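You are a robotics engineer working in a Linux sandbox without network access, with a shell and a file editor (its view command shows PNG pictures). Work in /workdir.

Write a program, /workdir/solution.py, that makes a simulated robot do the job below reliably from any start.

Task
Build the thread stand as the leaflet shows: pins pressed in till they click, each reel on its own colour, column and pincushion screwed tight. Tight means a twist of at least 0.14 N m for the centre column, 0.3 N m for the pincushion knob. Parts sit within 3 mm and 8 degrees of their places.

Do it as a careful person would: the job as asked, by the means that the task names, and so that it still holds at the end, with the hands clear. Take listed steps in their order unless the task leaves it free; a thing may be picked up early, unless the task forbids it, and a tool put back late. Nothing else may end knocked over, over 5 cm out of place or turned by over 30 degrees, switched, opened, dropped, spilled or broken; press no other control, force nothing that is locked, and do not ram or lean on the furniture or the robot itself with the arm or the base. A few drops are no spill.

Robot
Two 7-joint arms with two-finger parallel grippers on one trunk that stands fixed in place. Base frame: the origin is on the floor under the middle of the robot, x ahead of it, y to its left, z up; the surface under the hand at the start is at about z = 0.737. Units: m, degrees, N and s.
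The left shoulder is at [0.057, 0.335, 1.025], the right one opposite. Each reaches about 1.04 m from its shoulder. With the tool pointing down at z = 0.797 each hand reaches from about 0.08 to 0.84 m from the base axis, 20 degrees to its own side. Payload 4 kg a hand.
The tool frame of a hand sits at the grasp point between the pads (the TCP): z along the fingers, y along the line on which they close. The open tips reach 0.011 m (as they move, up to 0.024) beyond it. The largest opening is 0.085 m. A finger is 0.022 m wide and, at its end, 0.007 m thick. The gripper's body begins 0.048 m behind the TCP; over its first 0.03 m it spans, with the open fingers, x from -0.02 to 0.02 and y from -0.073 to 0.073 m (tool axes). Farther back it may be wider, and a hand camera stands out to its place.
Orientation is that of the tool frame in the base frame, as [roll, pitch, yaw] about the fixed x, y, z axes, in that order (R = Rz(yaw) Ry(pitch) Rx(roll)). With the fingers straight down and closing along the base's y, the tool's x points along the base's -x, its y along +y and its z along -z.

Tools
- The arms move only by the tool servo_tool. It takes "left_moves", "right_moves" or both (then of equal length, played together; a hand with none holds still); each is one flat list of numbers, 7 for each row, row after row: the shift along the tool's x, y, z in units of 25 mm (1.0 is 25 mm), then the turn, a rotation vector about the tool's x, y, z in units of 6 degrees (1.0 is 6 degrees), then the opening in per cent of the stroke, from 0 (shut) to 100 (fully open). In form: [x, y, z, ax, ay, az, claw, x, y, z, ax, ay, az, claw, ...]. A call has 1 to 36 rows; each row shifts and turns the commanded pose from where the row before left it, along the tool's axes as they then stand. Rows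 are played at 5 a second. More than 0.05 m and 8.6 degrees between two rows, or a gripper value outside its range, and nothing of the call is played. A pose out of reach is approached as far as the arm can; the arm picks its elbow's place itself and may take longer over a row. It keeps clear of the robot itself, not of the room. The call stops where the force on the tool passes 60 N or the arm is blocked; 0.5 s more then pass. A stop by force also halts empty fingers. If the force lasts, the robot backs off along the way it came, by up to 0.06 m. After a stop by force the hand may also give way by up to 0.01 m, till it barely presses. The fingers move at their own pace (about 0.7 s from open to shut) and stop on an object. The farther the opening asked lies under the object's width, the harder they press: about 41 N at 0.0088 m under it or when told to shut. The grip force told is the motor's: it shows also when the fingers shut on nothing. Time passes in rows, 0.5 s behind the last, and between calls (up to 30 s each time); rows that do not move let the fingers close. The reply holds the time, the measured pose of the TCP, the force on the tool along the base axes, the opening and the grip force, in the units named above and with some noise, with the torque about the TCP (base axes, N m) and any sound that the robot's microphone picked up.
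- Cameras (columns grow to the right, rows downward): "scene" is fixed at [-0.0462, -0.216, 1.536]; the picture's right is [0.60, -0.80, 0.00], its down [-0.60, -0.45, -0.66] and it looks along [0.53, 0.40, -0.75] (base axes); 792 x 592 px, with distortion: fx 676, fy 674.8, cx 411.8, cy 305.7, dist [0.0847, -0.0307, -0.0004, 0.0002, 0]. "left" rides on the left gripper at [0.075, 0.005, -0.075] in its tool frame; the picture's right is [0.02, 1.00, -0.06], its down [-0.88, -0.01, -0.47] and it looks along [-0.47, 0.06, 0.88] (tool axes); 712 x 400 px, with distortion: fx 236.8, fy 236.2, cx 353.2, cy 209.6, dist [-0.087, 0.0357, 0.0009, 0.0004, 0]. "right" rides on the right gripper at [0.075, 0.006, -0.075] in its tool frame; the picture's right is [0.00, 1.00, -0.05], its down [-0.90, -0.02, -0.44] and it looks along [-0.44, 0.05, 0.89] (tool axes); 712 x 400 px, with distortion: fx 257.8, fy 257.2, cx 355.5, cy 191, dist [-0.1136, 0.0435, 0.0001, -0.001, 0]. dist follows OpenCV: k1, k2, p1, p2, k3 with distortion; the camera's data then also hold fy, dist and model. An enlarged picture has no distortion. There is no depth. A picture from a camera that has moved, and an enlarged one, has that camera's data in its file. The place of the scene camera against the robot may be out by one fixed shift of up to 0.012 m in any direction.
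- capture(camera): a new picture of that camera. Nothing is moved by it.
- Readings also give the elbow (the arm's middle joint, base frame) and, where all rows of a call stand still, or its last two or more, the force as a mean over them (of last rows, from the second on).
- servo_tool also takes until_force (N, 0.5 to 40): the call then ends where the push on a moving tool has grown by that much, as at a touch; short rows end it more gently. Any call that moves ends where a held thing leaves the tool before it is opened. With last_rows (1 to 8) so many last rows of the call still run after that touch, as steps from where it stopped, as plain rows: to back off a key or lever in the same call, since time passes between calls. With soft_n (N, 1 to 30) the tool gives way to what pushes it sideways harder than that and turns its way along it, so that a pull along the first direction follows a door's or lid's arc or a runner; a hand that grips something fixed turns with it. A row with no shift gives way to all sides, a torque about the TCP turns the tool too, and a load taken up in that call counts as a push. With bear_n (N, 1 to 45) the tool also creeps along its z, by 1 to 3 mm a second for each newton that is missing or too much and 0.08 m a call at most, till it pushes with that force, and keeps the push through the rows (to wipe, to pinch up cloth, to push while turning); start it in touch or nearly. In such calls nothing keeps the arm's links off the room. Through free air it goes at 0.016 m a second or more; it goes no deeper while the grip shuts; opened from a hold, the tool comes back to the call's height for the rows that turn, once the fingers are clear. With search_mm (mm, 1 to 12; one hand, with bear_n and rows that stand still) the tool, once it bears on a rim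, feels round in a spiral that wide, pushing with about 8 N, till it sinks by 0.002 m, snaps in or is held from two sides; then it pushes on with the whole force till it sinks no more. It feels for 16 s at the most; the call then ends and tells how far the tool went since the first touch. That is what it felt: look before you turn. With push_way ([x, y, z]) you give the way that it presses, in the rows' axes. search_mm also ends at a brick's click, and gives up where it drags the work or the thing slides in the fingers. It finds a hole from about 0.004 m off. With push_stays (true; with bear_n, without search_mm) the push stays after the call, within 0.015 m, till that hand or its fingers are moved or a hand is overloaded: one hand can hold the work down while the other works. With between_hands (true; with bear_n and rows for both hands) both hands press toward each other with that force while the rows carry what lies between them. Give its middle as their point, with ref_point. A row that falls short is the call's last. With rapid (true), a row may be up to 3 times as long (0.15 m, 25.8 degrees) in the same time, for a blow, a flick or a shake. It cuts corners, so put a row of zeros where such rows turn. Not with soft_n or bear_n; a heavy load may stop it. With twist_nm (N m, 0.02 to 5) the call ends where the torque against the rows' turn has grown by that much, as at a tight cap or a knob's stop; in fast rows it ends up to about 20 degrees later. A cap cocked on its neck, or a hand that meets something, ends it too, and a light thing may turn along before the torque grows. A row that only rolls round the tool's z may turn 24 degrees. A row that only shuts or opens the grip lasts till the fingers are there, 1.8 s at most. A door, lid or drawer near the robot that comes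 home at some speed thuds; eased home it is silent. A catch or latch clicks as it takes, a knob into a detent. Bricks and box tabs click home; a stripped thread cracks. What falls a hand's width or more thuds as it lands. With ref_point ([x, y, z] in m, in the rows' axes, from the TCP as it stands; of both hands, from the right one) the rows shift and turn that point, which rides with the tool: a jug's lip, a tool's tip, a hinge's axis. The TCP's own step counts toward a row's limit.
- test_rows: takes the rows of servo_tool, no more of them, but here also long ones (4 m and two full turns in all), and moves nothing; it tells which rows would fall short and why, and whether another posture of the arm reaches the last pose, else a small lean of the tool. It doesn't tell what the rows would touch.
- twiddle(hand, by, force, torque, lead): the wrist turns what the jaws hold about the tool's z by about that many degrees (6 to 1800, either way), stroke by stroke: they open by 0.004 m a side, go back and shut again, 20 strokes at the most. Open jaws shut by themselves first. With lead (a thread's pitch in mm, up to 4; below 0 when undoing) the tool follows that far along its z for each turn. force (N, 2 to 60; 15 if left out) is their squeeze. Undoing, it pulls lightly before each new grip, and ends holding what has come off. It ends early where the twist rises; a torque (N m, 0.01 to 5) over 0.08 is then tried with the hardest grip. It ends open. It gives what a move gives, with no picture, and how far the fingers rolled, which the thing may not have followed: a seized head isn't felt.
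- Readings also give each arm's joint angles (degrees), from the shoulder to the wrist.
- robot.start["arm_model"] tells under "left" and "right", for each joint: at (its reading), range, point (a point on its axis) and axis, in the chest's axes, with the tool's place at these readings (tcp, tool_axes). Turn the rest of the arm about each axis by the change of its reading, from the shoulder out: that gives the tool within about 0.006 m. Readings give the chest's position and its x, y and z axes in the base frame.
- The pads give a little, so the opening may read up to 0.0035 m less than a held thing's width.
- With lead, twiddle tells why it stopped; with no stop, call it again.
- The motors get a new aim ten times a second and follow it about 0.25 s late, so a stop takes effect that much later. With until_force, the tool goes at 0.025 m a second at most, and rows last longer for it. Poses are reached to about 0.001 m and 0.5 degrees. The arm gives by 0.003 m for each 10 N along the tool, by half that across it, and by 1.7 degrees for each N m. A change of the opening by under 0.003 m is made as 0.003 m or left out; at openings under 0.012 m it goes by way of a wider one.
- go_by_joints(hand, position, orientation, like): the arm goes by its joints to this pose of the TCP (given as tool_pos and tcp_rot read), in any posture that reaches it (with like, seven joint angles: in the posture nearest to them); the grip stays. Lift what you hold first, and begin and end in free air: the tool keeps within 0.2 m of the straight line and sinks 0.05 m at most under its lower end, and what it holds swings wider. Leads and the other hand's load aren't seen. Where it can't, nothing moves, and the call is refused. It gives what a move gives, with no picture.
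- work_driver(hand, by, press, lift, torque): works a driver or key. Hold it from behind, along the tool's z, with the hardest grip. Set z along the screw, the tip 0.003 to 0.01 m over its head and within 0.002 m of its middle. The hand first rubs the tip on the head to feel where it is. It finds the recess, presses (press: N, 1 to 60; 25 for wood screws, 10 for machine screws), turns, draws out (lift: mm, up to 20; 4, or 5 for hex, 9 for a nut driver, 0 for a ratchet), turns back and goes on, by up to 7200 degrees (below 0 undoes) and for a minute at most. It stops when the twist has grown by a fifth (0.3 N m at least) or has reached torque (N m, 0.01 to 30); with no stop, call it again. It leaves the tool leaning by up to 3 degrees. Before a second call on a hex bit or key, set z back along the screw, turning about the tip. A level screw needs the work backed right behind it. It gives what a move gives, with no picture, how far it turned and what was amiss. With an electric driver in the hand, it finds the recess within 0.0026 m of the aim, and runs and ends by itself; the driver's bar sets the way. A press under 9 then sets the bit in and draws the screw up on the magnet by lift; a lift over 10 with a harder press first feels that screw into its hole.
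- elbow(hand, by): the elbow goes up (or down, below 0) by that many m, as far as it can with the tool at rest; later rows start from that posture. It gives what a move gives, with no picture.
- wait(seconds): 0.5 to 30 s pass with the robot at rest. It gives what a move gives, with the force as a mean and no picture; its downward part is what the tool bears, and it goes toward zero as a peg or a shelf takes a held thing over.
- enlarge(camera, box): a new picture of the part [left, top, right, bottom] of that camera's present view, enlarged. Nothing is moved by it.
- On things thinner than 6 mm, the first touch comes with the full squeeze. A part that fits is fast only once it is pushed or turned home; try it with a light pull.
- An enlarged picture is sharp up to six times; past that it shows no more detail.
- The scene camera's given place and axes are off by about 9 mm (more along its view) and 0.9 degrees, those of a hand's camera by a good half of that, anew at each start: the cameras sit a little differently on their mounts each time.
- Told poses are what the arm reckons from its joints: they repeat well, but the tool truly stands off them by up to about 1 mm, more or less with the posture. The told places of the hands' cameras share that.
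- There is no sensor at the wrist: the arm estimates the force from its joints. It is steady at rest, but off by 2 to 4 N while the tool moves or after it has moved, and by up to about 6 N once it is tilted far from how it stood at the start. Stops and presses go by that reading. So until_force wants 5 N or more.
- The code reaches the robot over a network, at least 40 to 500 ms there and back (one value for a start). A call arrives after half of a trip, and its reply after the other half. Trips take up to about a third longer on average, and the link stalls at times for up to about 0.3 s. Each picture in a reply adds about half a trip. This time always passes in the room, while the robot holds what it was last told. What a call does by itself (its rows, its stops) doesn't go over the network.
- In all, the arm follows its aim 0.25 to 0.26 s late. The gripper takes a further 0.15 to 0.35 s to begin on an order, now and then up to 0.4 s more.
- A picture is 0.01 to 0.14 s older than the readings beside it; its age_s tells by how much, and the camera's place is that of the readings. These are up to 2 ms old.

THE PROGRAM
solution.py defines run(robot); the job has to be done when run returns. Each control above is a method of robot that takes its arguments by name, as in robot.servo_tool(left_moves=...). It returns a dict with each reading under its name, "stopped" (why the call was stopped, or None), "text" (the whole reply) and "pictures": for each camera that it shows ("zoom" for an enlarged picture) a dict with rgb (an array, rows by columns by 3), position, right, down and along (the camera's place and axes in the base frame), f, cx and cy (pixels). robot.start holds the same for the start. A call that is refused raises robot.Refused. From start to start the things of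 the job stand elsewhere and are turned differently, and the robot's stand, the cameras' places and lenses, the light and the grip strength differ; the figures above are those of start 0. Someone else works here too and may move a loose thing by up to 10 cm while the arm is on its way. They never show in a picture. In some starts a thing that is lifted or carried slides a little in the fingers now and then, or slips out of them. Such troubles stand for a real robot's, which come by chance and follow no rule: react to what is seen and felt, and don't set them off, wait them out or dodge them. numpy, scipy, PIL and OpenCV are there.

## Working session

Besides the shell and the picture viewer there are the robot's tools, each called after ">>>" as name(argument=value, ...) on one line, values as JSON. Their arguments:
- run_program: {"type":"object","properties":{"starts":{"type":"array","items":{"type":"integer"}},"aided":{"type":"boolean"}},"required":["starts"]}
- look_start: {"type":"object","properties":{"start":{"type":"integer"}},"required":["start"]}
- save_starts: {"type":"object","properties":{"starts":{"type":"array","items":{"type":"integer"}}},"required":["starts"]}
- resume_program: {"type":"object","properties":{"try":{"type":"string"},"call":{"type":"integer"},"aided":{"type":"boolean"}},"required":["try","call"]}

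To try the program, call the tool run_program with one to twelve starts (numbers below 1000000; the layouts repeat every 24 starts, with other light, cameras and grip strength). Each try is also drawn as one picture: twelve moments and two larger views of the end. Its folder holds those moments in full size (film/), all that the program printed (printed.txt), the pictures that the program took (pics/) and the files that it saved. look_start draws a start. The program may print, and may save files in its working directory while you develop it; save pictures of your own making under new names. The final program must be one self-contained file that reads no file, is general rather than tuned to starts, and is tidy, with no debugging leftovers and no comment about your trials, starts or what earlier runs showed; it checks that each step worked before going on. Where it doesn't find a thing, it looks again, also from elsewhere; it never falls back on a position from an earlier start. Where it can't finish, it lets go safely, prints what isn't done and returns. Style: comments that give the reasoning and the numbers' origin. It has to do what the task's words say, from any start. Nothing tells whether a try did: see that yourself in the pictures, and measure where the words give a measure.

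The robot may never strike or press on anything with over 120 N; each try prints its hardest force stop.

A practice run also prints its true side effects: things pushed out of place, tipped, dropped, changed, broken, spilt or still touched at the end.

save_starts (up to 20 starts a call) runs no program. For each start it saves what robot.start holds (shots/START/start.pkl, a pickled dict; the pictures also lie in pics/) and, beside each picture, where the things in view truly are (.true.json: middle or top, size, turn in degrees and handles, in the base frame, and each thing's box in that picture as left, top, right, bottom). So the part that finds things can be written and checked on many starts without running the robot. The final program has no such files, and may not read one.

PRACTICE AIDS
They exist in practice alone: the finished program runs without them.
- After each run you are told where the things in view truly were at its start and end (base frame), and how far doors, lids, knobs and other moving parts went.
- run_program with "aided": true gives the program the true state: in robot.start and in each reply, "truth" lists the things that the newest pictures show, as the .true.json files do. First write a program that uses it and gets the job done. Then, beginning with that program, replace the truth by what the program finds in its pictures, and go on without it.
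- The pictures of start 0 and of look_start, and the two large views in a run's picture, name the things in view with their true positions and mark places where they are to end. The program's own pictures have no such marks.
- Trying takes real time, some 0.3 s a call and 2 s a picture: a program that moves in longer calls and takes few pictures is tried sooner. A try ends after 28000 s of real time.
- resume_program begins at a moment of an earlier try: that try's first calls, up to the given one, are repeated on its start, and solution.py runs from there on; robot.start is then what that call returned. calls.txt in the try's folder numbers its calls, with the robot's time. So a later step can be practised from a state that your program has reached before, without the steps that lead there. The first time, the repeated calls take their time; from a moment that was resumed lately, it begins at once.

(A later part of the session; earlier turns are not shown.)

```bash
cd /workdir && cat src/d_view.py src/e_parts.py
```

```text
# ---------------------------------------------------------------- pictures

def camera_axes(picture):
    return Rotation.from_matrix(np.stack([picture[k] for k in ("right", "down", "along")], 1)).as_matrix()


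def sample(image, pixels):
    """The image at these (column, row) places, a 2-D array of them; 0 outside."""
    return cv2.remap(image, np.ascontiguousarray(pixels, np.float32), None, cv2.INTER_LINEAR)


def table_grid(z, step):
    """Points at height z over all that the arms can reach of the table."""
    x, y = np.meshgrid(np.arange(0.1, 0.92, step), np.arange(-0.8, 0.9, step), indexing="ij")
    return np.stack([x, y, np.full_like(x, z)], -1)


class View:
    """An enlarged picture of a hand's camera, which is a plain pinhole picture."""

    def __init__(self, arm, picture):
        self.arm, self.tcp, self.tool, self.gap = arm, arm.position, arm.axes, arm.gap
        self.rgb = np.ascontiguousarray(picture["rgb"], np.uint8)
        self.smooth = cv2.GaussianBlur(np.float32(self.rgb), (0, 0), 0.8)
        self.f = picture["f"]
        self.centre = np.array([picture["cx"], picture["cy"]]) - 0.5    # counted from pixel middles
        self.told_eye, self.told_axes = np.array(picture["position"]), camera_axes(picture)
        self.correct()

    def pose(self, error):
        """The camera's place and axes if its mount is off by `error` (mm and degrees)."""
        return (self.told_eye + self.told_axes @ error[:3] * MM,
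                self.told_axes @ Rotation.from_rotvec(error[3:], degrees=True).as_matrix())

    def correct(self):
        """Takes on the arm's calibration and marks the pixels that the fingers leave free."""
        self.eye, self.axes = self.pose(self.arm.mount_error)
        self.fields = {}
        self.free = np.pad(np.ones(np.subtract(self.rgb.shape[:2], 8), np.uint8), 4)
        for box in corners(finger_boxes(self.gap)):
            hull = cv2.convexHull(self.project(self.tcp + box @ self.tool.T).astype(np.int32))
            cv2.fillConvexPoly(self.free, hull, 0)

    def project(self, points):
        rays = (points - self.eye) @ self.axes
        return rays[..., :2] / np.maximum(rays[..., 2:], 1e-3) * self.f + self.centre

    def shows(self, points):
        return sample(self.free, self.project(points)[None])[0] > 0

    def pixel_size(self, point):
        return float((point - self.eye) @ self.axes[:, 2] / self.f)

    def plan(self, grid):
        """The picture laid out on a grid of points, and which of them it shows."""
        pixels = self.project(grid)
        return sample(self.rgb, pixels), sample(self.free, pixels)

    def edge_field(self, width):
        """Which way the edges run, as cosine and sine of twice their angle, and where it is free.

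        An edge counts by how it stands out from its surroundings: the faint one of a grey
        bobbin on the grey mat counts in full, the table's grain hardly.
        """
        if width not in self.fields:
            image = cv2.GaussianBlur(np.float32(self.rgb), (0, 0), 0.7 * width) * width
            dx, dy = cv2.Sobel(image, -1, 1, 0) / 8, cv2.Sobel(image, -1, 0, 1) / 8
            xx, yy, xy = (cv2.GaussianBlur(p.sum(2), (0, 0), width) for p in (dx * dx, dy * dy, dx * dy))
            grain = cv2.medianBlur(np.uint8(np.minimum(8 * np.sqrt(xx + yy), 255)), 51) / 8
            strength = np.float32(self.free / (xx + yy + 3 + 2 * grain ** 2))
            self.fields[width] = np.dstack([(yy - xx) * strength, -2 * xy * strength, self.free])
        return self.fields[width]

    def edge_offsets(self, points, across, reach):
        """How far `across` from each point the likeliest edge lies, and whether there is one."""
        if len(points) == 0:
            return np.zeros(0), np.zeros(0, bool)
        pitch = self.pixel_size(points.mean(0)) / 2
        ticks = pitch * np.arange(-int(reach / pitch) - 2, int(reach / pitch) + 3)
        lines = sample(self.smooth, self.project(points[:, None] + across[:, None] * ticks[:, None]))
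        slope = np.linalg.norm(lines[:, 2:] - lines[:, :-2], axis=2)
        before, peak, after, ticks = slope[:, :-2], slope[:, 1:-1], slope[:, 2:], ticks[2:-2]
        merit = peak * ((peak > before) & (peak >= after)) * np.exp(-(ticks / reach) ** 2)
        best = np.arange(len(points)), merit.argmax(1)
        summit = 0.5 * (before - after)[best] / np.minimum((before - 2 * peak + after)[best], -1e-6)
        return ticks[best[1]] + summit * pitch, (merit[best] > 2) & self.shows(points)


def common_marks(views, z):
    """Marks (wood grain, holes, corners) found in two views: both views' numbers and rays."""
    grid = table_grid(z, MM)
    plans = []
    for view in views:
        # Laid out on the table, all views show a mark the same way up and the same size.
        rgb, shown = view.plan(grid)
        grey = cv2.cvtColor(rgb, cv2.COLOR_RGB2GRAY).astype(np.float32)
        grey -= cv2.GaussianBlur(grey, (0, 0), 15)
        grey /= np.sqrt(cv2.GaussianBlur(grey ** 2, (0, 0), 15)) + 4
        shown &= np.linalg.norm(grid - view.eye, axis=-1) < 1.6 * (view.eye[2] - z)
        plans.append((np.uint8(np.clip(128 + 50 * grey, 0, 255)), cv2.erode(shown, np.ones((41, 41)))))
    pairs, rays = [], []
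    for i, j in itertools.combinations(range(len(views)), 2):
        (first, first_shown), (second, second_shown) = plans[i], plans[j]
        here = cv2.goodFeaturesToTrack(first, 60, 0.02, 10, mask=first_shown & second_shown, blockSize=7)
        if here is None:
            continue
        there, found, _ = cv2.calcOpticalFlowPyrLK(first, second, here, None, winSize=(15, 15), maxLevel=2)
        back = cv2.calcOpticalFlowPyrLK(second, first, there, None, winSize=(15, 15), maxLevel=2)[0]
        sure = (found[:, 0] > 0) & (np.linalg.norm(back - here, axis=2)[:, 0] < 0.3)
        for a, b in zip(here[sure, 0], there[sure, 0]):
            patches = cv2.getRectSubPix(first, (15, 15), a), cv2.getRectSubPix(second, (15, 15), b)
            if cv2.matchTemplate(*patches, cv2.TM_CCOEFF_NORMED)[0, 0] > 0.88:
                pairs.append((i, j))
                rays.append([unit(grid[0, 0] + np.r_[cell[::-1], 0] * MM - view.eye) @ view.axes
                             for view, cell in ((views[i], a), (views[j], b))])
    return np.array(pairs), np.array(rays)


def calibrate(arm, views, z):
    """Finds the error of the camera's mount: with the right one, the two rays to a mark meet.

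    Returns the marks' places.
    """
    pairs, rays = common_marks(views, z)
    if len(pairs) < 40:
        raise Failure(f"the {arm.side} camera sees too little to be calibrated")

    def meeting(error):
        eyes, axes = (np.array(x)[pairs] for x in zip(*(view.pose(error) for view in views)))
        a, b = np.einsum("nkij,nkj->kni", axes, rays)
        across, between = np.cross(a, b), eyes[:, 1] - eyes[:, 0]
        depth = (np.cross(between, b) * across).sum(1) / (across ** 2).sum(1)
        return (between * unit(across)).sum(1) / MM, eyes[:, 0] + a * depth[:, None]

    error = arm.mount_error
    for slack in (8.0, 3.0, 1.0, 0.3):
        error = least_squares(lambda e: meeting(e)[0], error, loss="cauchy", f_scale=slack).x
    miss, marks = meeting(error)
    if np.median(abs(miss)) > 1.0:
        raise Failure(f"the {arm.side} camera's pictures do not agree with each other")
    arm.mount_error = error
    for view in views:
        view.correct()
    return marks[abs(miss) < 0.6]


# ---------------------------------------------------------------- the parts and their outlines

COLOURS = ("red", "orange", "yellow", "green", "blue", "purple")    # the rings, anticlockwise
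HOLES = 64 * heading(60 * np.arange(6))[:, :2]
PEGS = 37 * heading(72 * np.arange(5))[:, :2]


class Shape:
    """A kind of part, in mm as measured from close pictures. A set differs by one common scale.

    drums: cylinders (radius, bottom, top[, x, y]); marks: circles (radius, height[, x, y]);
    period: the turn after which it looks the same, if its turn shows at all;
    tips, waist: over its foot, where the finger tips end and where the pads bear;
    mouth: how far over its seat it first meets the hole, pin or stud;
    sure: the support from which an outline is taken for this part.
    """

    def __init__(self, name, drums, marks=(), period=0, tips=0, waist=0, mouth=0, sure=0.45, reversible=False):
        self.name, self.period, self.sure, self.reversible = name, period, sure, reversible
        self.tips, self.waist, self.mouth = tips * MM, waist * MM, mouth * MM
        self.drums = np.array([(*drum, 0, 0)[:5] for drum in drums]) * MM
        self.marks = np.array([(*mark, 0, 0)[:4] for mark in marks]).reshape(-1, 4) * MM
        self.radius, self.height = self.drums[:, 0].max(), max([*self.drums[:, 2], *self.marks[:, 1]])
        # Rows of `rims`: a point, the way outward there, and -1 on a bottom rim, 1 on a top rim.
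        circles = [(r, z, x, y, end) for r, *ends, x, y in self.drums for z, end in zip(ends, (-1, 1))]
        self.rims = np.array([[*([x, y, z] + r * out), *out, end]
                              for r, z, x, y, end in circles + [(*mark, 0) for mark in self.marks]
                              for out in spokes(np.sqrt(r / MM) * 7)])
        skin = []
        for r, bottom, top, x, y in self.drums:
            skin += [[x, y, z] + r * spokes(6 + r / MM) for z in np.arange(top, bottom, -0.007)]
            skin += [[x, y, top] + inner * spokes(6 + inner / MM) for inner in np.arange(0, r, 0.008)]
        self.skin = np.vstack(skin)


DISC = Shape("disc", [(90, 3, 20.8)])
BASE = Shape("base", [(90, 3, 20.8), (3.7, 24, 35.2)],
             [(r, 24, *hole) for hole in HOLES for r in (10.86, 21)], period=60, sure=0.4)
COLUMN = Shape("column", [(12.8, 0.9, 13), (12.6, 22, 70), (12.8, 78.8, 84.7), (3.6, 85, 122.7)],
               tips=60, waist=64, mouth=12, sure=0.42)
PIN = Shape("pin", [(3.0, 1.1, 61)], tips=35, waist=45, mouth=12, sure=0.3, reversible=True)
REEL = Shape("reel", [(15, 0.5, 2.5), (14.3, 2.7, 41), (15, 41, 43.5)], [(3.7, 0), (3.7, 44)],
             tips=20, waist=31, mouth=50, sure=0.55, reversible=True)
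TIER = Shape("tier", [(49.8, 1, 7.6), (16.9, 8, 27.8), *[(2.5, 8, 22, *peg) for peg in PEGS]], [(4.55, 27.9)],
             period=72, tips=15, waist=22, mouth=39, sure=0.35)
BOBBIN = Shape("bobbin", [(10.45, 0.4, 0.8), (9.8, 0.8, 10.5), (10.3, 10.9, 11.3)], [(3.17, 0), (3.17, 11.35)],
               tips=2.2, waist=8, mouth=14.5, sure=0.48, reversible=True)
CUSHION = Shape("pincushion", [(21.7, 0.7, 15), (21.5, 22, 27)], [(6.3, 37.5)],
                tips=4, waist=13, mouth=11, sure=0.5)


class Part:
    """A shape at a place: `foot` is the middle of its underside, axes[:, 2] its axis."""

    def __init__(self, shape, foot, scale, axes=np.eye(3), colour=None):
        self.shape, self.foot, self.scale, self.axes = shape, np.array(foot, float), scale, axes
        self.colour, self.name = colour, f"{colour or ''} {shape.name}".strip()
        self.radius, self.height = shape.radius * scale, shape.height * scale
        self.axis, self.turn = axes[:, 2], bearing(axes[:, 0])
        self.middle = self.foot + self.axis * self.height / 2
        self.tilt = np.degrees(np.arccos(np.clip(self.axis[2], -1, 1)))

    @property
    def width(self):
        """Its width where the pads bear."""
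        return 2 * self.scale * max(r for r, _, top, *_ in self.shape.drums if top > self.shape.waist)

    @property
    def skin(self):
        return self.place(self.shape.skin)

    def place(self, local):
        return self.foot + self.scale * np.asarray(local) @ self.axes.T

    def local(self, points):
        return (points - self.foot) @ self.axes / self.scale

    def moved(self, shift=0.0, turn=(0, 0, 0), grow=0.0):
        """The part shifted, and turned about its foot by a rotation vector in radians."""
        axes = Rotation.from_rotvec(turn).as_matrix() @ self.axes
        return Part(self.shape, self.foot + shift, self.scale * (1 + grow), axes, self.colour)

    def carried(self, origin, axes, new_origin, new_axes):
        """The part after riding along with a frame."""
        turn = new_axes @ axes.T
        return Part(self.shape, new_origin + turn @ (self.foot - origin), self.scale, turn @ self.axes, self.colour)

    def reversed(self):
        """The same body, with its other end taken for the foot."""
        return Part(self.shape, 2 * self.middle - self.foot, self.scale, self.axes * [1, -1, -1], self.colour)

    def overlaps(self, other):
        """Whether the other part's core runs through this one."""
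        core = self.local(other.place(np.outer([0.3, 0.5, 0.7], UP) * other.shape.height))[:, None]
        drums = self.shape.drums
        beside = np.linalg.norm(core[..., :2] - drums[:, 3:], axis=-1) - drums[:, 0]
        beyond = np.maximum(drums[:, 1] - core[..., 2], core[..., 2] - drums[:, 2])
        return ((beside < 0.7 * other.radius) & (beyond < 0.5 * min(other.radius, other.height / 2))).any()

    def hides(self, points, eye):
        """Which of the points lie behind this part, seen from the eye."""
        drums = self.shape.drums
        start = self.local(points)[:, None]
        way = self.local(eye) - start + 1e-9
        aside = start[..., :2] - drums[:, 3:]
        ends = np.sort([(drums[:, k] - start[..., 2]) / way[..., 2] for k in (1, 2)], axis=0)
        nearest = -(aside * way[..., :2]).sum(-1) / (way[..., :2] ** 2).sum(-1)
        nearest = np.clip(nearest, np.maximum(ends[0], 0), ends[1])
        passes = np.linalg.norm(aside + nearest[..., None] * way[..., :2], axis=-1)
        return ((ends[1] > 1e-3) & (passes < drums[:, 0] - 0.1 * MM)).any(1)

    def outline(self, eye, others=()):
        """Points on the edges that the eye sees, and the edges' directions there."""
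        rims, seen_from = self.shape.rims, self.local(eye)
        # A rim is outline where only one of the two faces that meet in it is turned to the eye.
        sight = seen_from - rims[:, :3]
        rims = rims[(sight * rims[:, 3:6]).sum(1) * sight[:, 2] * rims[:, 6] <= 0]
        points, ways = [rims[:, :3]], [rims[:, [4, 3, 5]] * [-1, 1, 0]]
        for r, bottom, top, x, y in self.shape.drums:
            away = apart(seen_from, (x, y))
            if away > r:
                # A flank gets the more points, the less it is foreshortened.
                count = int((top - bottom) / 0.0025 * away / np.linalg.norm(seen_from - top * UP))
                heights = np.linspace(bottom, top, count + 2)[1:-1, None] * UP
                for side in (-1, 1):
                    out = heading(bearing(seen_from[:2] - (x, y)) + side * np.degrees(np.arccos(r / away)))
                    points.append([x, y, 0] + r * out + heights)
                    ways.append(np.tile(UP, (count, 1)))
        points, ways = self.place(np.vstack(points)), np.vstack(ways) @ self.axes.T
        seen = ~np.any([part.hides(points, eye) for part in (self, *others)], axis=0)
        return points[seen], ways[seen]


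def support(part, views, shifts=np.zeros((1, 3)), blur=MM, others=()):
    """How well the views show the part's outline after each of the shifts: 0 by chance, 1 at best."""
    total, weight = np.zeros((2, len(shifts)))
    for view in views:
        points, ways = part.outline(view.eye, others)
        if len(points) == 0:
            continue
        along = view.project(points + 1e-4 * ways) - view.project(points)
        angle = 2 * np.arctan2(along[:, 1], along[:, 0])
        field = view.edge_field(max(1, round(blur / view.pixel_size(part.middle))))
        found = sample(field, view.project(points + shifts[:, None]))
        total += (found[..., 0] @ np.cos(angle) + found[..., 1] @ np.sin(angle)) / len(points)
        weight += found[..., 2].mean(1)
    return total / np.maximum(weight, min(2.5, 0.4 * len(views)))


def fit(part, views, reach, free, others=(), frame=np.eye(3)):
    """The part moved so that its outline lies on the views' edges, which are within `reach`.

    `free` tells how far it may well be off: by three shifts (mm) and three turns (degrees)
    in the axes of `frame`, and in size (per cent).
    """
    spread = np.array(free) * ([MM] * 3 + [np.pi / 180] * 3 + [0.01])
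    state, fitted = np.zeros(7), part
    for window in reach * np.array([1, 1, 0.7, 0.5, 0.35, 0.25, 0.15, 0, 0]):
        rows, misses, noises = [], [], []
        for view in views:
            points, ways = fitted.outline(view.eye, others)
            across = unit(np.cross(ways, points - view.eye))
            near = max(window, 2.5 * view.pixel_size(fitted.middle), 0.6 * MM)
            miss, found = view.edge_offsets(points, across, near)
            lever = points - fitted.foot
            rows.append(np.c_[across @ frame, np.cross(lever, across) @ frame, (lever * across).sum(1)][found])
            misses.append(miss[found])
            noises.append(np.full(found.sum(), near / 4))
        rows, misses, noises = np.vstack(rows) * spread, np.hstack(misses), np.hstack(noises)
        step = np.zeros(7)
        for _ in range(4):      # least squares with Cauchy weights against stray edges
            weights = 1 / (noises ** 2 + (misses - rows @ step) ** 2)
            step = np.linalg.solve(rows.T * weights @ rows + np.eye(7), rows.T * weights @ misses - state)
        state += step
        change = state * spread
        fitted = part.moved(frame @ change[:3], frame @ change[3:6], change[6])
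    return fitted


def scan(poses, views, grid, least):
    """Tries each pose, given over the origin, at each point of the grid. Returns the hits, best first."""
    tile, step = 20, apart(grid[0, 0], grid[0, 1])
    scores = np.zeros((len(poses), *grid.shape[:2]), np.float32)
    for i, j in itertools.product(*(range(0, n, tile) for n in grid.shape[:2])):
        # Within a tile the part is seen from much the same side, so one outline serves.
        cells = grid[i:i + tile, j:j + tile]
        centre = cells.mean((0, 1))
        near = nearest_views(views, centre + poses[0].middle)
        for k, pose in enumerate(poses if near else []):
            found = support(pose.moved(centre), near, cells.reshape(-1, 3) - centre, step / 2.5)
            scores[k, i:i + tile, j:j + tile] = found.reshape(cells.shape[:2])
    best = scores.max(0)
    peaks = np.argwhere((best == maximum_filter(best, 5)) & (best > least))
    peaks = sorted(peaks, key=lambda peak: -best[tuple(peak)])
    return [poses[scores[:, i, j].argmax()].moved(grid[i, j]) for i, j in peaks]


def nearest_views(views, point):
    """The nearest views that show the point or its surroundings."""
    around = point + 0.02 * heading(np.arange(0, 360, 90))
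    showing = [view for view in views if view.shows(around).any()]
    return sorted(showing, key=lambda view: np.linalg.norm(view.eye - point))[:8]


def settle(part, views, reach, free, others=()):
    """Fits a roughly placed part, its turn included. Returns it with its support."""
    if not views:
        return part, 0.0
    part = fit(part, views, reach, free, others)
    if part.shape.period:
        half = part.shape.period // 2
        turns = [part.moved(turn=part.axis * np.radians(angle)) for angle in range(-half, half, 3)]
        part = max(turns, key=lambda turned: support(turned, views, others=others)[0])
        part = fit(part, views, reach, free, others)
    return part, support(part, views, blur=0.5 * MM, others=others)[0]
```

```bash
cd /workdir && cat src/f_mat.py src/g_bench.py
```

```text
# ---------------------------------------------------------------- the mat

def warmth(rgb):
    """Red over blue as a logarithm: near 0 on the grey mat, over 0.5 on wood, in light or shade."""
    rgb = np.float32(rgb) + 4
    return np.log(rgb[..., 0] / rgb[..., 2])


class Mat:
    """The grey mat on its board: the frame of the work place, and what is fixed on it."""

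    STEP = 0.003
    THICK = 0.009
    MARGIN = 0.010      # bare board round the grey

    def __init__(self, views, z):
        grid = table_grid(z, self.STEP)
        ahead = (abs(grid[..., 0] - 0.47) < 0.1) & (abs(grid[..., 1] - 0.08) < 0.3)
        greys, seen = 0, 0
        for arm in {view.arm for view in views}:    # each camera has its own colour cast
            plans = [view.plan(grid) for view in views if view.arm is arm]
            warm = np.array([cv2.blur(warmth(rgb), (3, 3)) for rgb, _ in plans])
            shown = np.array([mask > 0 for _, mask in plans])
            greys = greys + (shown & (warm < np.percentile(warm[shown & ahead], 20) + 0.27)).sum(0)
            seen = seen + shown.sum(0)
        # Opening cuts the bridges that grey parts on the edge make to the room's floor.
        wide = cv2.morphologyEx(np.uint8(greys > seen / 2), cv2.MORPH_OPEN, np.ones((11, 11), np.uint8))
        patches = cv2.connectedComponents(wide, connectivity=4)[1]
        sizes = np.bincount(patches[ahead & (wide > 0)], minlength=2)
        if sizes.max() * self.STEP ** 2 < 0.015:
            raise Failure("the mat is not to be seen")
        contours = cv2.findContours(np.uint8(patches == sizes.argmax()), cv2.RETR_EXTERNAL, cv2.CHAIN_APPROX_NONE)[0]
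        border = grid[contours[0][:, 0, 1], contours[0][:, 0, 0]]
        middle, size, turn = cv2.minAreaRect(np.float32(border[:, :2]))

        def misfit(rectangle):
            self.middle, self.half, self.turn = at_height(rectangle, z), rectangle[2:4], rectangle[4]
            self.axes = Rotation.from_euler("z", self.turn, degrees=True).as_matrix()
            return self.outside(border) + self.STEP / 2

        misfit(least_squares(misfit, [*middle, *np.sort(size) / 2, wrap(turn, 90)], loss="cauchy", f_scale=0.003).x)
        # What hides the mat from every side stands on it.
        self.covered = grid[(self.outside(grid) < -0.006) & (seen >= 2) & (greys == 0)]

    def point(self, back, left, up=0.0):
        return self.middle + np.stack(np.broadcast_arrays(back, left, up), -1) @ self.axes.T

    def outside(self, points):
        """How far the points lie outside the grey."""
        return (abs(((points - self.middle) @ self.axes)[..., :2]) - self.half).max(-1)

    def ground(self, step):
        """A grid of points on the mat and on the table round it, short of the leaflet."""
        deep, long = self.half
        grid = self.point(np.arange(-deep - 0.06, deep + 0.03, step)[:, None], np.arange(-long - 0.17, long + 0.17, step))
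        grid[self.outside(grid) > self.MARGIN + 0.003, 2] -= self.THICK
        return grid

    def surroundings(self):
        """Points to keep away from: the leaflet, which leans back behind the mat, and the wall on the left."""
        deep, long = self.half
        up = np.arange(0, 0.6, 0.025)[:, None]
        leaflet = self.point(deep + 0.03 + 0.35 * up[:13], np.arange(-0.38, 0.38, 0.025), up[:13])
        wall = self.point(np.arange(-0.4, 0.5, 0.025), long + 0.18, up)
        return np.vstack([leaflet.reshape(-1, 3), wall.reshape(-1, 3)])


# ---------------------------------------------------------------- the bench: what is where

RING_HUES = np.array([355, 20, 48, 120, 210, 268])
KIT = {TIER: 1, CUSHION: 1, COLUMN: 1, REEL: 6, BOBBIN: 5, PIN: 6}     # big ones first: they explain more edges


def hue(points, views, screens):
    """The hue of a surface, from those of its points that the views show."""
    seen = [np.zeros((1, 3))]
    for view in views:
        free = view.shows(points) & ~np.any([part.hides(points, view.eye) for part in screens], axis=0)
        seen.append(sample(view.smooth, view.project(points)[None])[0][free])
    return float(cv2.cvtColor(np.float32([[np.median(np.vstack(seen), 0)]]), cv2.COLOR_RGB2HSV)[0, 0, 0])


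def fallen_poses(shape, scale):
    """The part on its side in every direction, and leaning as a flat one does on the mat's edge."""
    leans = [(90, way) for way in np.arange(0, 180 if shape.reversible else 360, 8 if shape.height > 0.05 else 20)]
    if shape.height < 2 * shape.radius:
        leans += [(np.degrees(np.arcsin(Mat.THICK / 1.6 / shape.radius)), way) for way in range(0, 360, 45)]
    poses = [Part(shape, np.zeros(3), scale).moved(turn=heading(way + 90) * np.radians(tilt)) for tilt, way in leans]
    return [pose.moved(-at_height(pose.middle, pose.skin[:, 2].min())) for pose in poses]


class Bench:
    """Knows where everything stands, and moves the hands about without touching it."""

    def __init__(self, robot):
        self.arms = [Arm(robot, "left"), Arm(robot, "right")]
        self.mat = self.base = self.hues = None
        self.loose, self.built = [], []
        self.fixtures = np.zeros((0, 3))

    def first_look(self):
        """Finds the mat from high up, calibrates the cameras over it and takes stock."""
        z, views = 0.747, []        # the told height of the table, and the mat on it
        for yaw, pitch in ((-155, 15), (-90, -15)):
            for arm in self.arms:
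                arm.move(np.array([0.44, 0.31 * arm.outward, z + 0.31]), yaw * arm.outward, pitch)
            views += [arm.look(arm.position + 0.3 * arm.axes[:, 2], 0.3) for arm in self.arms]
        self.mat = Mat(views, z)
        views = self.survey()
        for arm in 2 * self.arms:   # more marks match the second time
            calibrate(arm, [view for view in views if view.arm is arm], z)
        self.find_base(views)
        self.mat = Mat(views, self.base.foot[2])
        self.find_loose(views)
        # What covers the mat and is no part is the pins' rack or the like, 18 mm high.
        covered = self.mat.covered
        for part in [self.base, *self.loose]:
            if part.shape is not PIN:
                covered = covered[np.linalg.norm((covered - part.middle)[:, :2], axis=1) > part.radius + 0.01]
        self.fixtures = np.vstack([covered + height * UP for height in (0.006, 0.018)])

    def take_stock(self):
        views = self.survey()
        self.find_base(views)
        self.find_loose(views)

    def survey(self):
        """Each camera looks over its half of the mat from four sides, at various pitches."""
        views = []
        for arm in self.arms:
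            self.make_way(arm)
            lefts = [0.40, 0.24, 0.08]
            for yaw, back, pitches in ((-180, -0.05, (10, 0, 15)), (-90, 0, (-10, 15, 0)),
                                       (0, 0.02, (0, 15, -5)), (90, 0, (15, 0, -10))):
                for left, pitch in zip(lefts, pitches):
                    position = self.mat.point(back, left * arm.outward, 0.215)
                    ahead = bearing(position - arm.shoulder)
                    turn = ahead + np.clip(self.mat.turn + yaw * arm.outward - ahead, -150, 150)
                    if arm.reaches(position, turn, pitch):
                        self.travel(arm, position, turn, pitch, WIDEST)
                        views.append(arm.look(arm.position + arm.axes @ [0.03, 0, 0.21], 0.16))
                lefts.reverse()
        return views

    def find_base(self, views):
        """Finds the big disc with six rings, and which ring is the red one."""
        sizes = [self.base.scale] if self.base else (0.94, 1.0)
        discs = [Part(DISC, [0, 0, z], size) for size in sizes for z in ([0] if self.base else (-0.007, 0.007))]
        free = (9, 9, 1, 0, 0, 3, 0) if self.base else (9, 9, 9, 0, 0, 3, 5)
        found = [settle(Part(BASE, disc.foot, disc.scale), nearest_views(views, disc.middle), 0.008, free)
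                 for disc in scan(discs, views, self.mat.ground(0.006), 0.15)[:3]]
        base, score = max(found, key=lambda hit: hit[1], default=(None, 0))
        if score < 0.25:
            raise Failure("the base is not to be seen")
        standing = [part.moved(base.foot - self.base.foot) for part in self.built]
        hues = [hue(base.place(([*hole, 24] + 18 * spokes(24)) * MM), views, [base, *standing]) for hole in HOLES]
        red = min(range(6), key=lambda k: abs(wrap(np.roll(hues, -k) - RING_HUES)).sum())
        if self.hues is None:
            self.hues = np.roll(hues, -red)
        self.shift_stand(base.moved(turn=UP * np.radians(60 * red)))

    def shift_stand(self, base):
        self.built = [part.carried(self.base.foot, self.base.axes, base.foot, base.axes) for part in self.built]
        self.base = base

    def find_loose(self, views):
        """Finds the parts that are still to go on: first upright ones, then fallen ones if any are missing."""
        self.loose = []
        for shape in KIT:
            self.collect([Part(shape, np.zeros(3), self.base.scale)], views)
        for shape in KIT:
            self.collect(fallen_poses(shape, self.base.scale), views)
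        reels = [part for part in self.loose if part.shape is REEL]
        thread = np.vstack([14.5 * spokes(16) + z * UP for z in (14, 22, 30)]) * MM
        hues = np.array([hue(reel.place(thread), views, [self.base, *self.built, *self.loose]) for reel in reels])
        for k, colour in zip(*linear_sum_assignment(wrap(hues[:, None] - self.hues) ** 2)):
            self.replace(reels[k], Part(REEL, reels[k].foot, reels[k].scale, reels[k].axes, COLOURS[colour]))

    def collect(self, poses, views):
        """Adds the likeliest parts in one of these poses to the stock, as many as are missing."""
        shape = poses[0].shape
        missing = KIT[shape] - sum(part.shape is shape for part in self.built + self.loose)
        if not missing:
            return
        ground = self.mat.ground(np.clip(shape.radius / 6, 0.002, 0.005))
        on_base = np.linalg.norm((ground - self.base.foot)[..., :2], axis=-1) < self.base.radius
        ground[on_base, 2] = self.base.place(24 * MM * UP)[2]
        known = [self.base, *self.built, *self.loose]
        hits = [hit for hit in scan(poses, views, ground, 0.6 * shape.sure) if not any(p.overlaps(hit) for p in known)]
        found = [settle(hit, nearest_views(views, hit.middle), 0.003, (3, 3, 3, 3, 3, 3, 0), self.near(hit))
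                 for hit in hits[:missing + 12]]
        for part, score in sorted(found, key=lambda hit: -hit[1]):
            log("collect", part, score)
            if missing and score > shape.sure and not any(other.overlaps(part) for other in self.loose):
                self.loose.append(part)
                missing -= 1

    def replace(self, old, new):
        self.loose = [part for part in self.loose if part is not old] + ([new] if new else [])

    def near(self, part, but=None):
        """The other parts that may hide this one or be in the hand's way."""
        return [other for other in [self.base, *self.built, *self.loose]
                if other not in (part, but) and apart(other.middle, part.middle) < 0.12 + other.radius]

    def obstacles(self, but=None):
        parts = [part for part in [self.base, *self.built, *self.loose] if part not in (None, but)]
        return np.vstack([self.fixtures, *(part.skin for part in parts)])

    def travel(self, arm, position, yaw, pitch=0.0, opening=None):
        """Goes up, across and down to the pose, no higher than is needed to clear everything."""
        if not arm.load:
            arm.untangle()
        before, after = arm.attitude()[:2], np.array([arm.unwound(yaw, position), pitch])
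        boxes = [*finger_boxes(arm.gap), *finger_boxes(opening or arm.gap), *BODY_BOXES]
        if arm.load:
            boxes.append([arm.load.skin.min(0), arm.load.skin.max(0)])
        obstacles, z = self.obstacles(), max(arm.aim[2], position[2])
        for t in np.linspace(0, 1, 3 + int(apart(arm.aim, position) / 0.02 + abs(after - before).max() / 12)):
            axes, at = tool_axes(*(before + t * (after - before))), arm.aim + t * (position - arm.aim)
            z = max(z, self.mat.middle[2] + 0.02 - (corners(np.array(boxes)) @ axes[2]).min())
            close = obstacles[np.linalg.norm((obstacles - at)[:, :2], axis=1) < 0.15 + 0.3 * apart(axes[:, 2], UP)]
            while box_distance((close - at_height(at, z)) @ axes, boxes) < 0.015:
                z += 0.01
        if z > arm.aim[2] + MM:
            arm.move(at_height(arm.aim, z), stride=0.025)
        arm.opening = opening or arm.opening
        arm.move(at_height(position, z), yaw, pitch)
        if z > position[2] + MM:
            arm.move(position, stride=0.025)

    def park_place(self, arm):
        return np.array([0.44, arm.outward * max(0.335, 0.36 + arm.outward * self.mat.middle[1]),
                         self.mat.middle[2] + 0.28])

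    def park(self, arm):
        if np.linalg.norm(arm.aim - self.park_place(arm)) > 0.02:
            self.travel(arm, self.park_place(arm), 0.0)

    def make_way(self, arm):
        self.park(self.other(arm))

    def other(self, arm):
        return self.arms[arm is self.arms[0]]

    def can_go(self, arm, position, yaw, pitch):
        """Whether the arm can work at that pose, and over it, while the other one is parked."""
        wrist = position - arm.hand * tool_axes(yaw, pitch)[:, 2]
        return (min(apart(at, self.park_place(self.other(arm))) for at in (position, wrist)) > 0.26
                and all(arm.reaches(position + lift * UP, yaw, pitch) for lift in (0, 0.12)))
```

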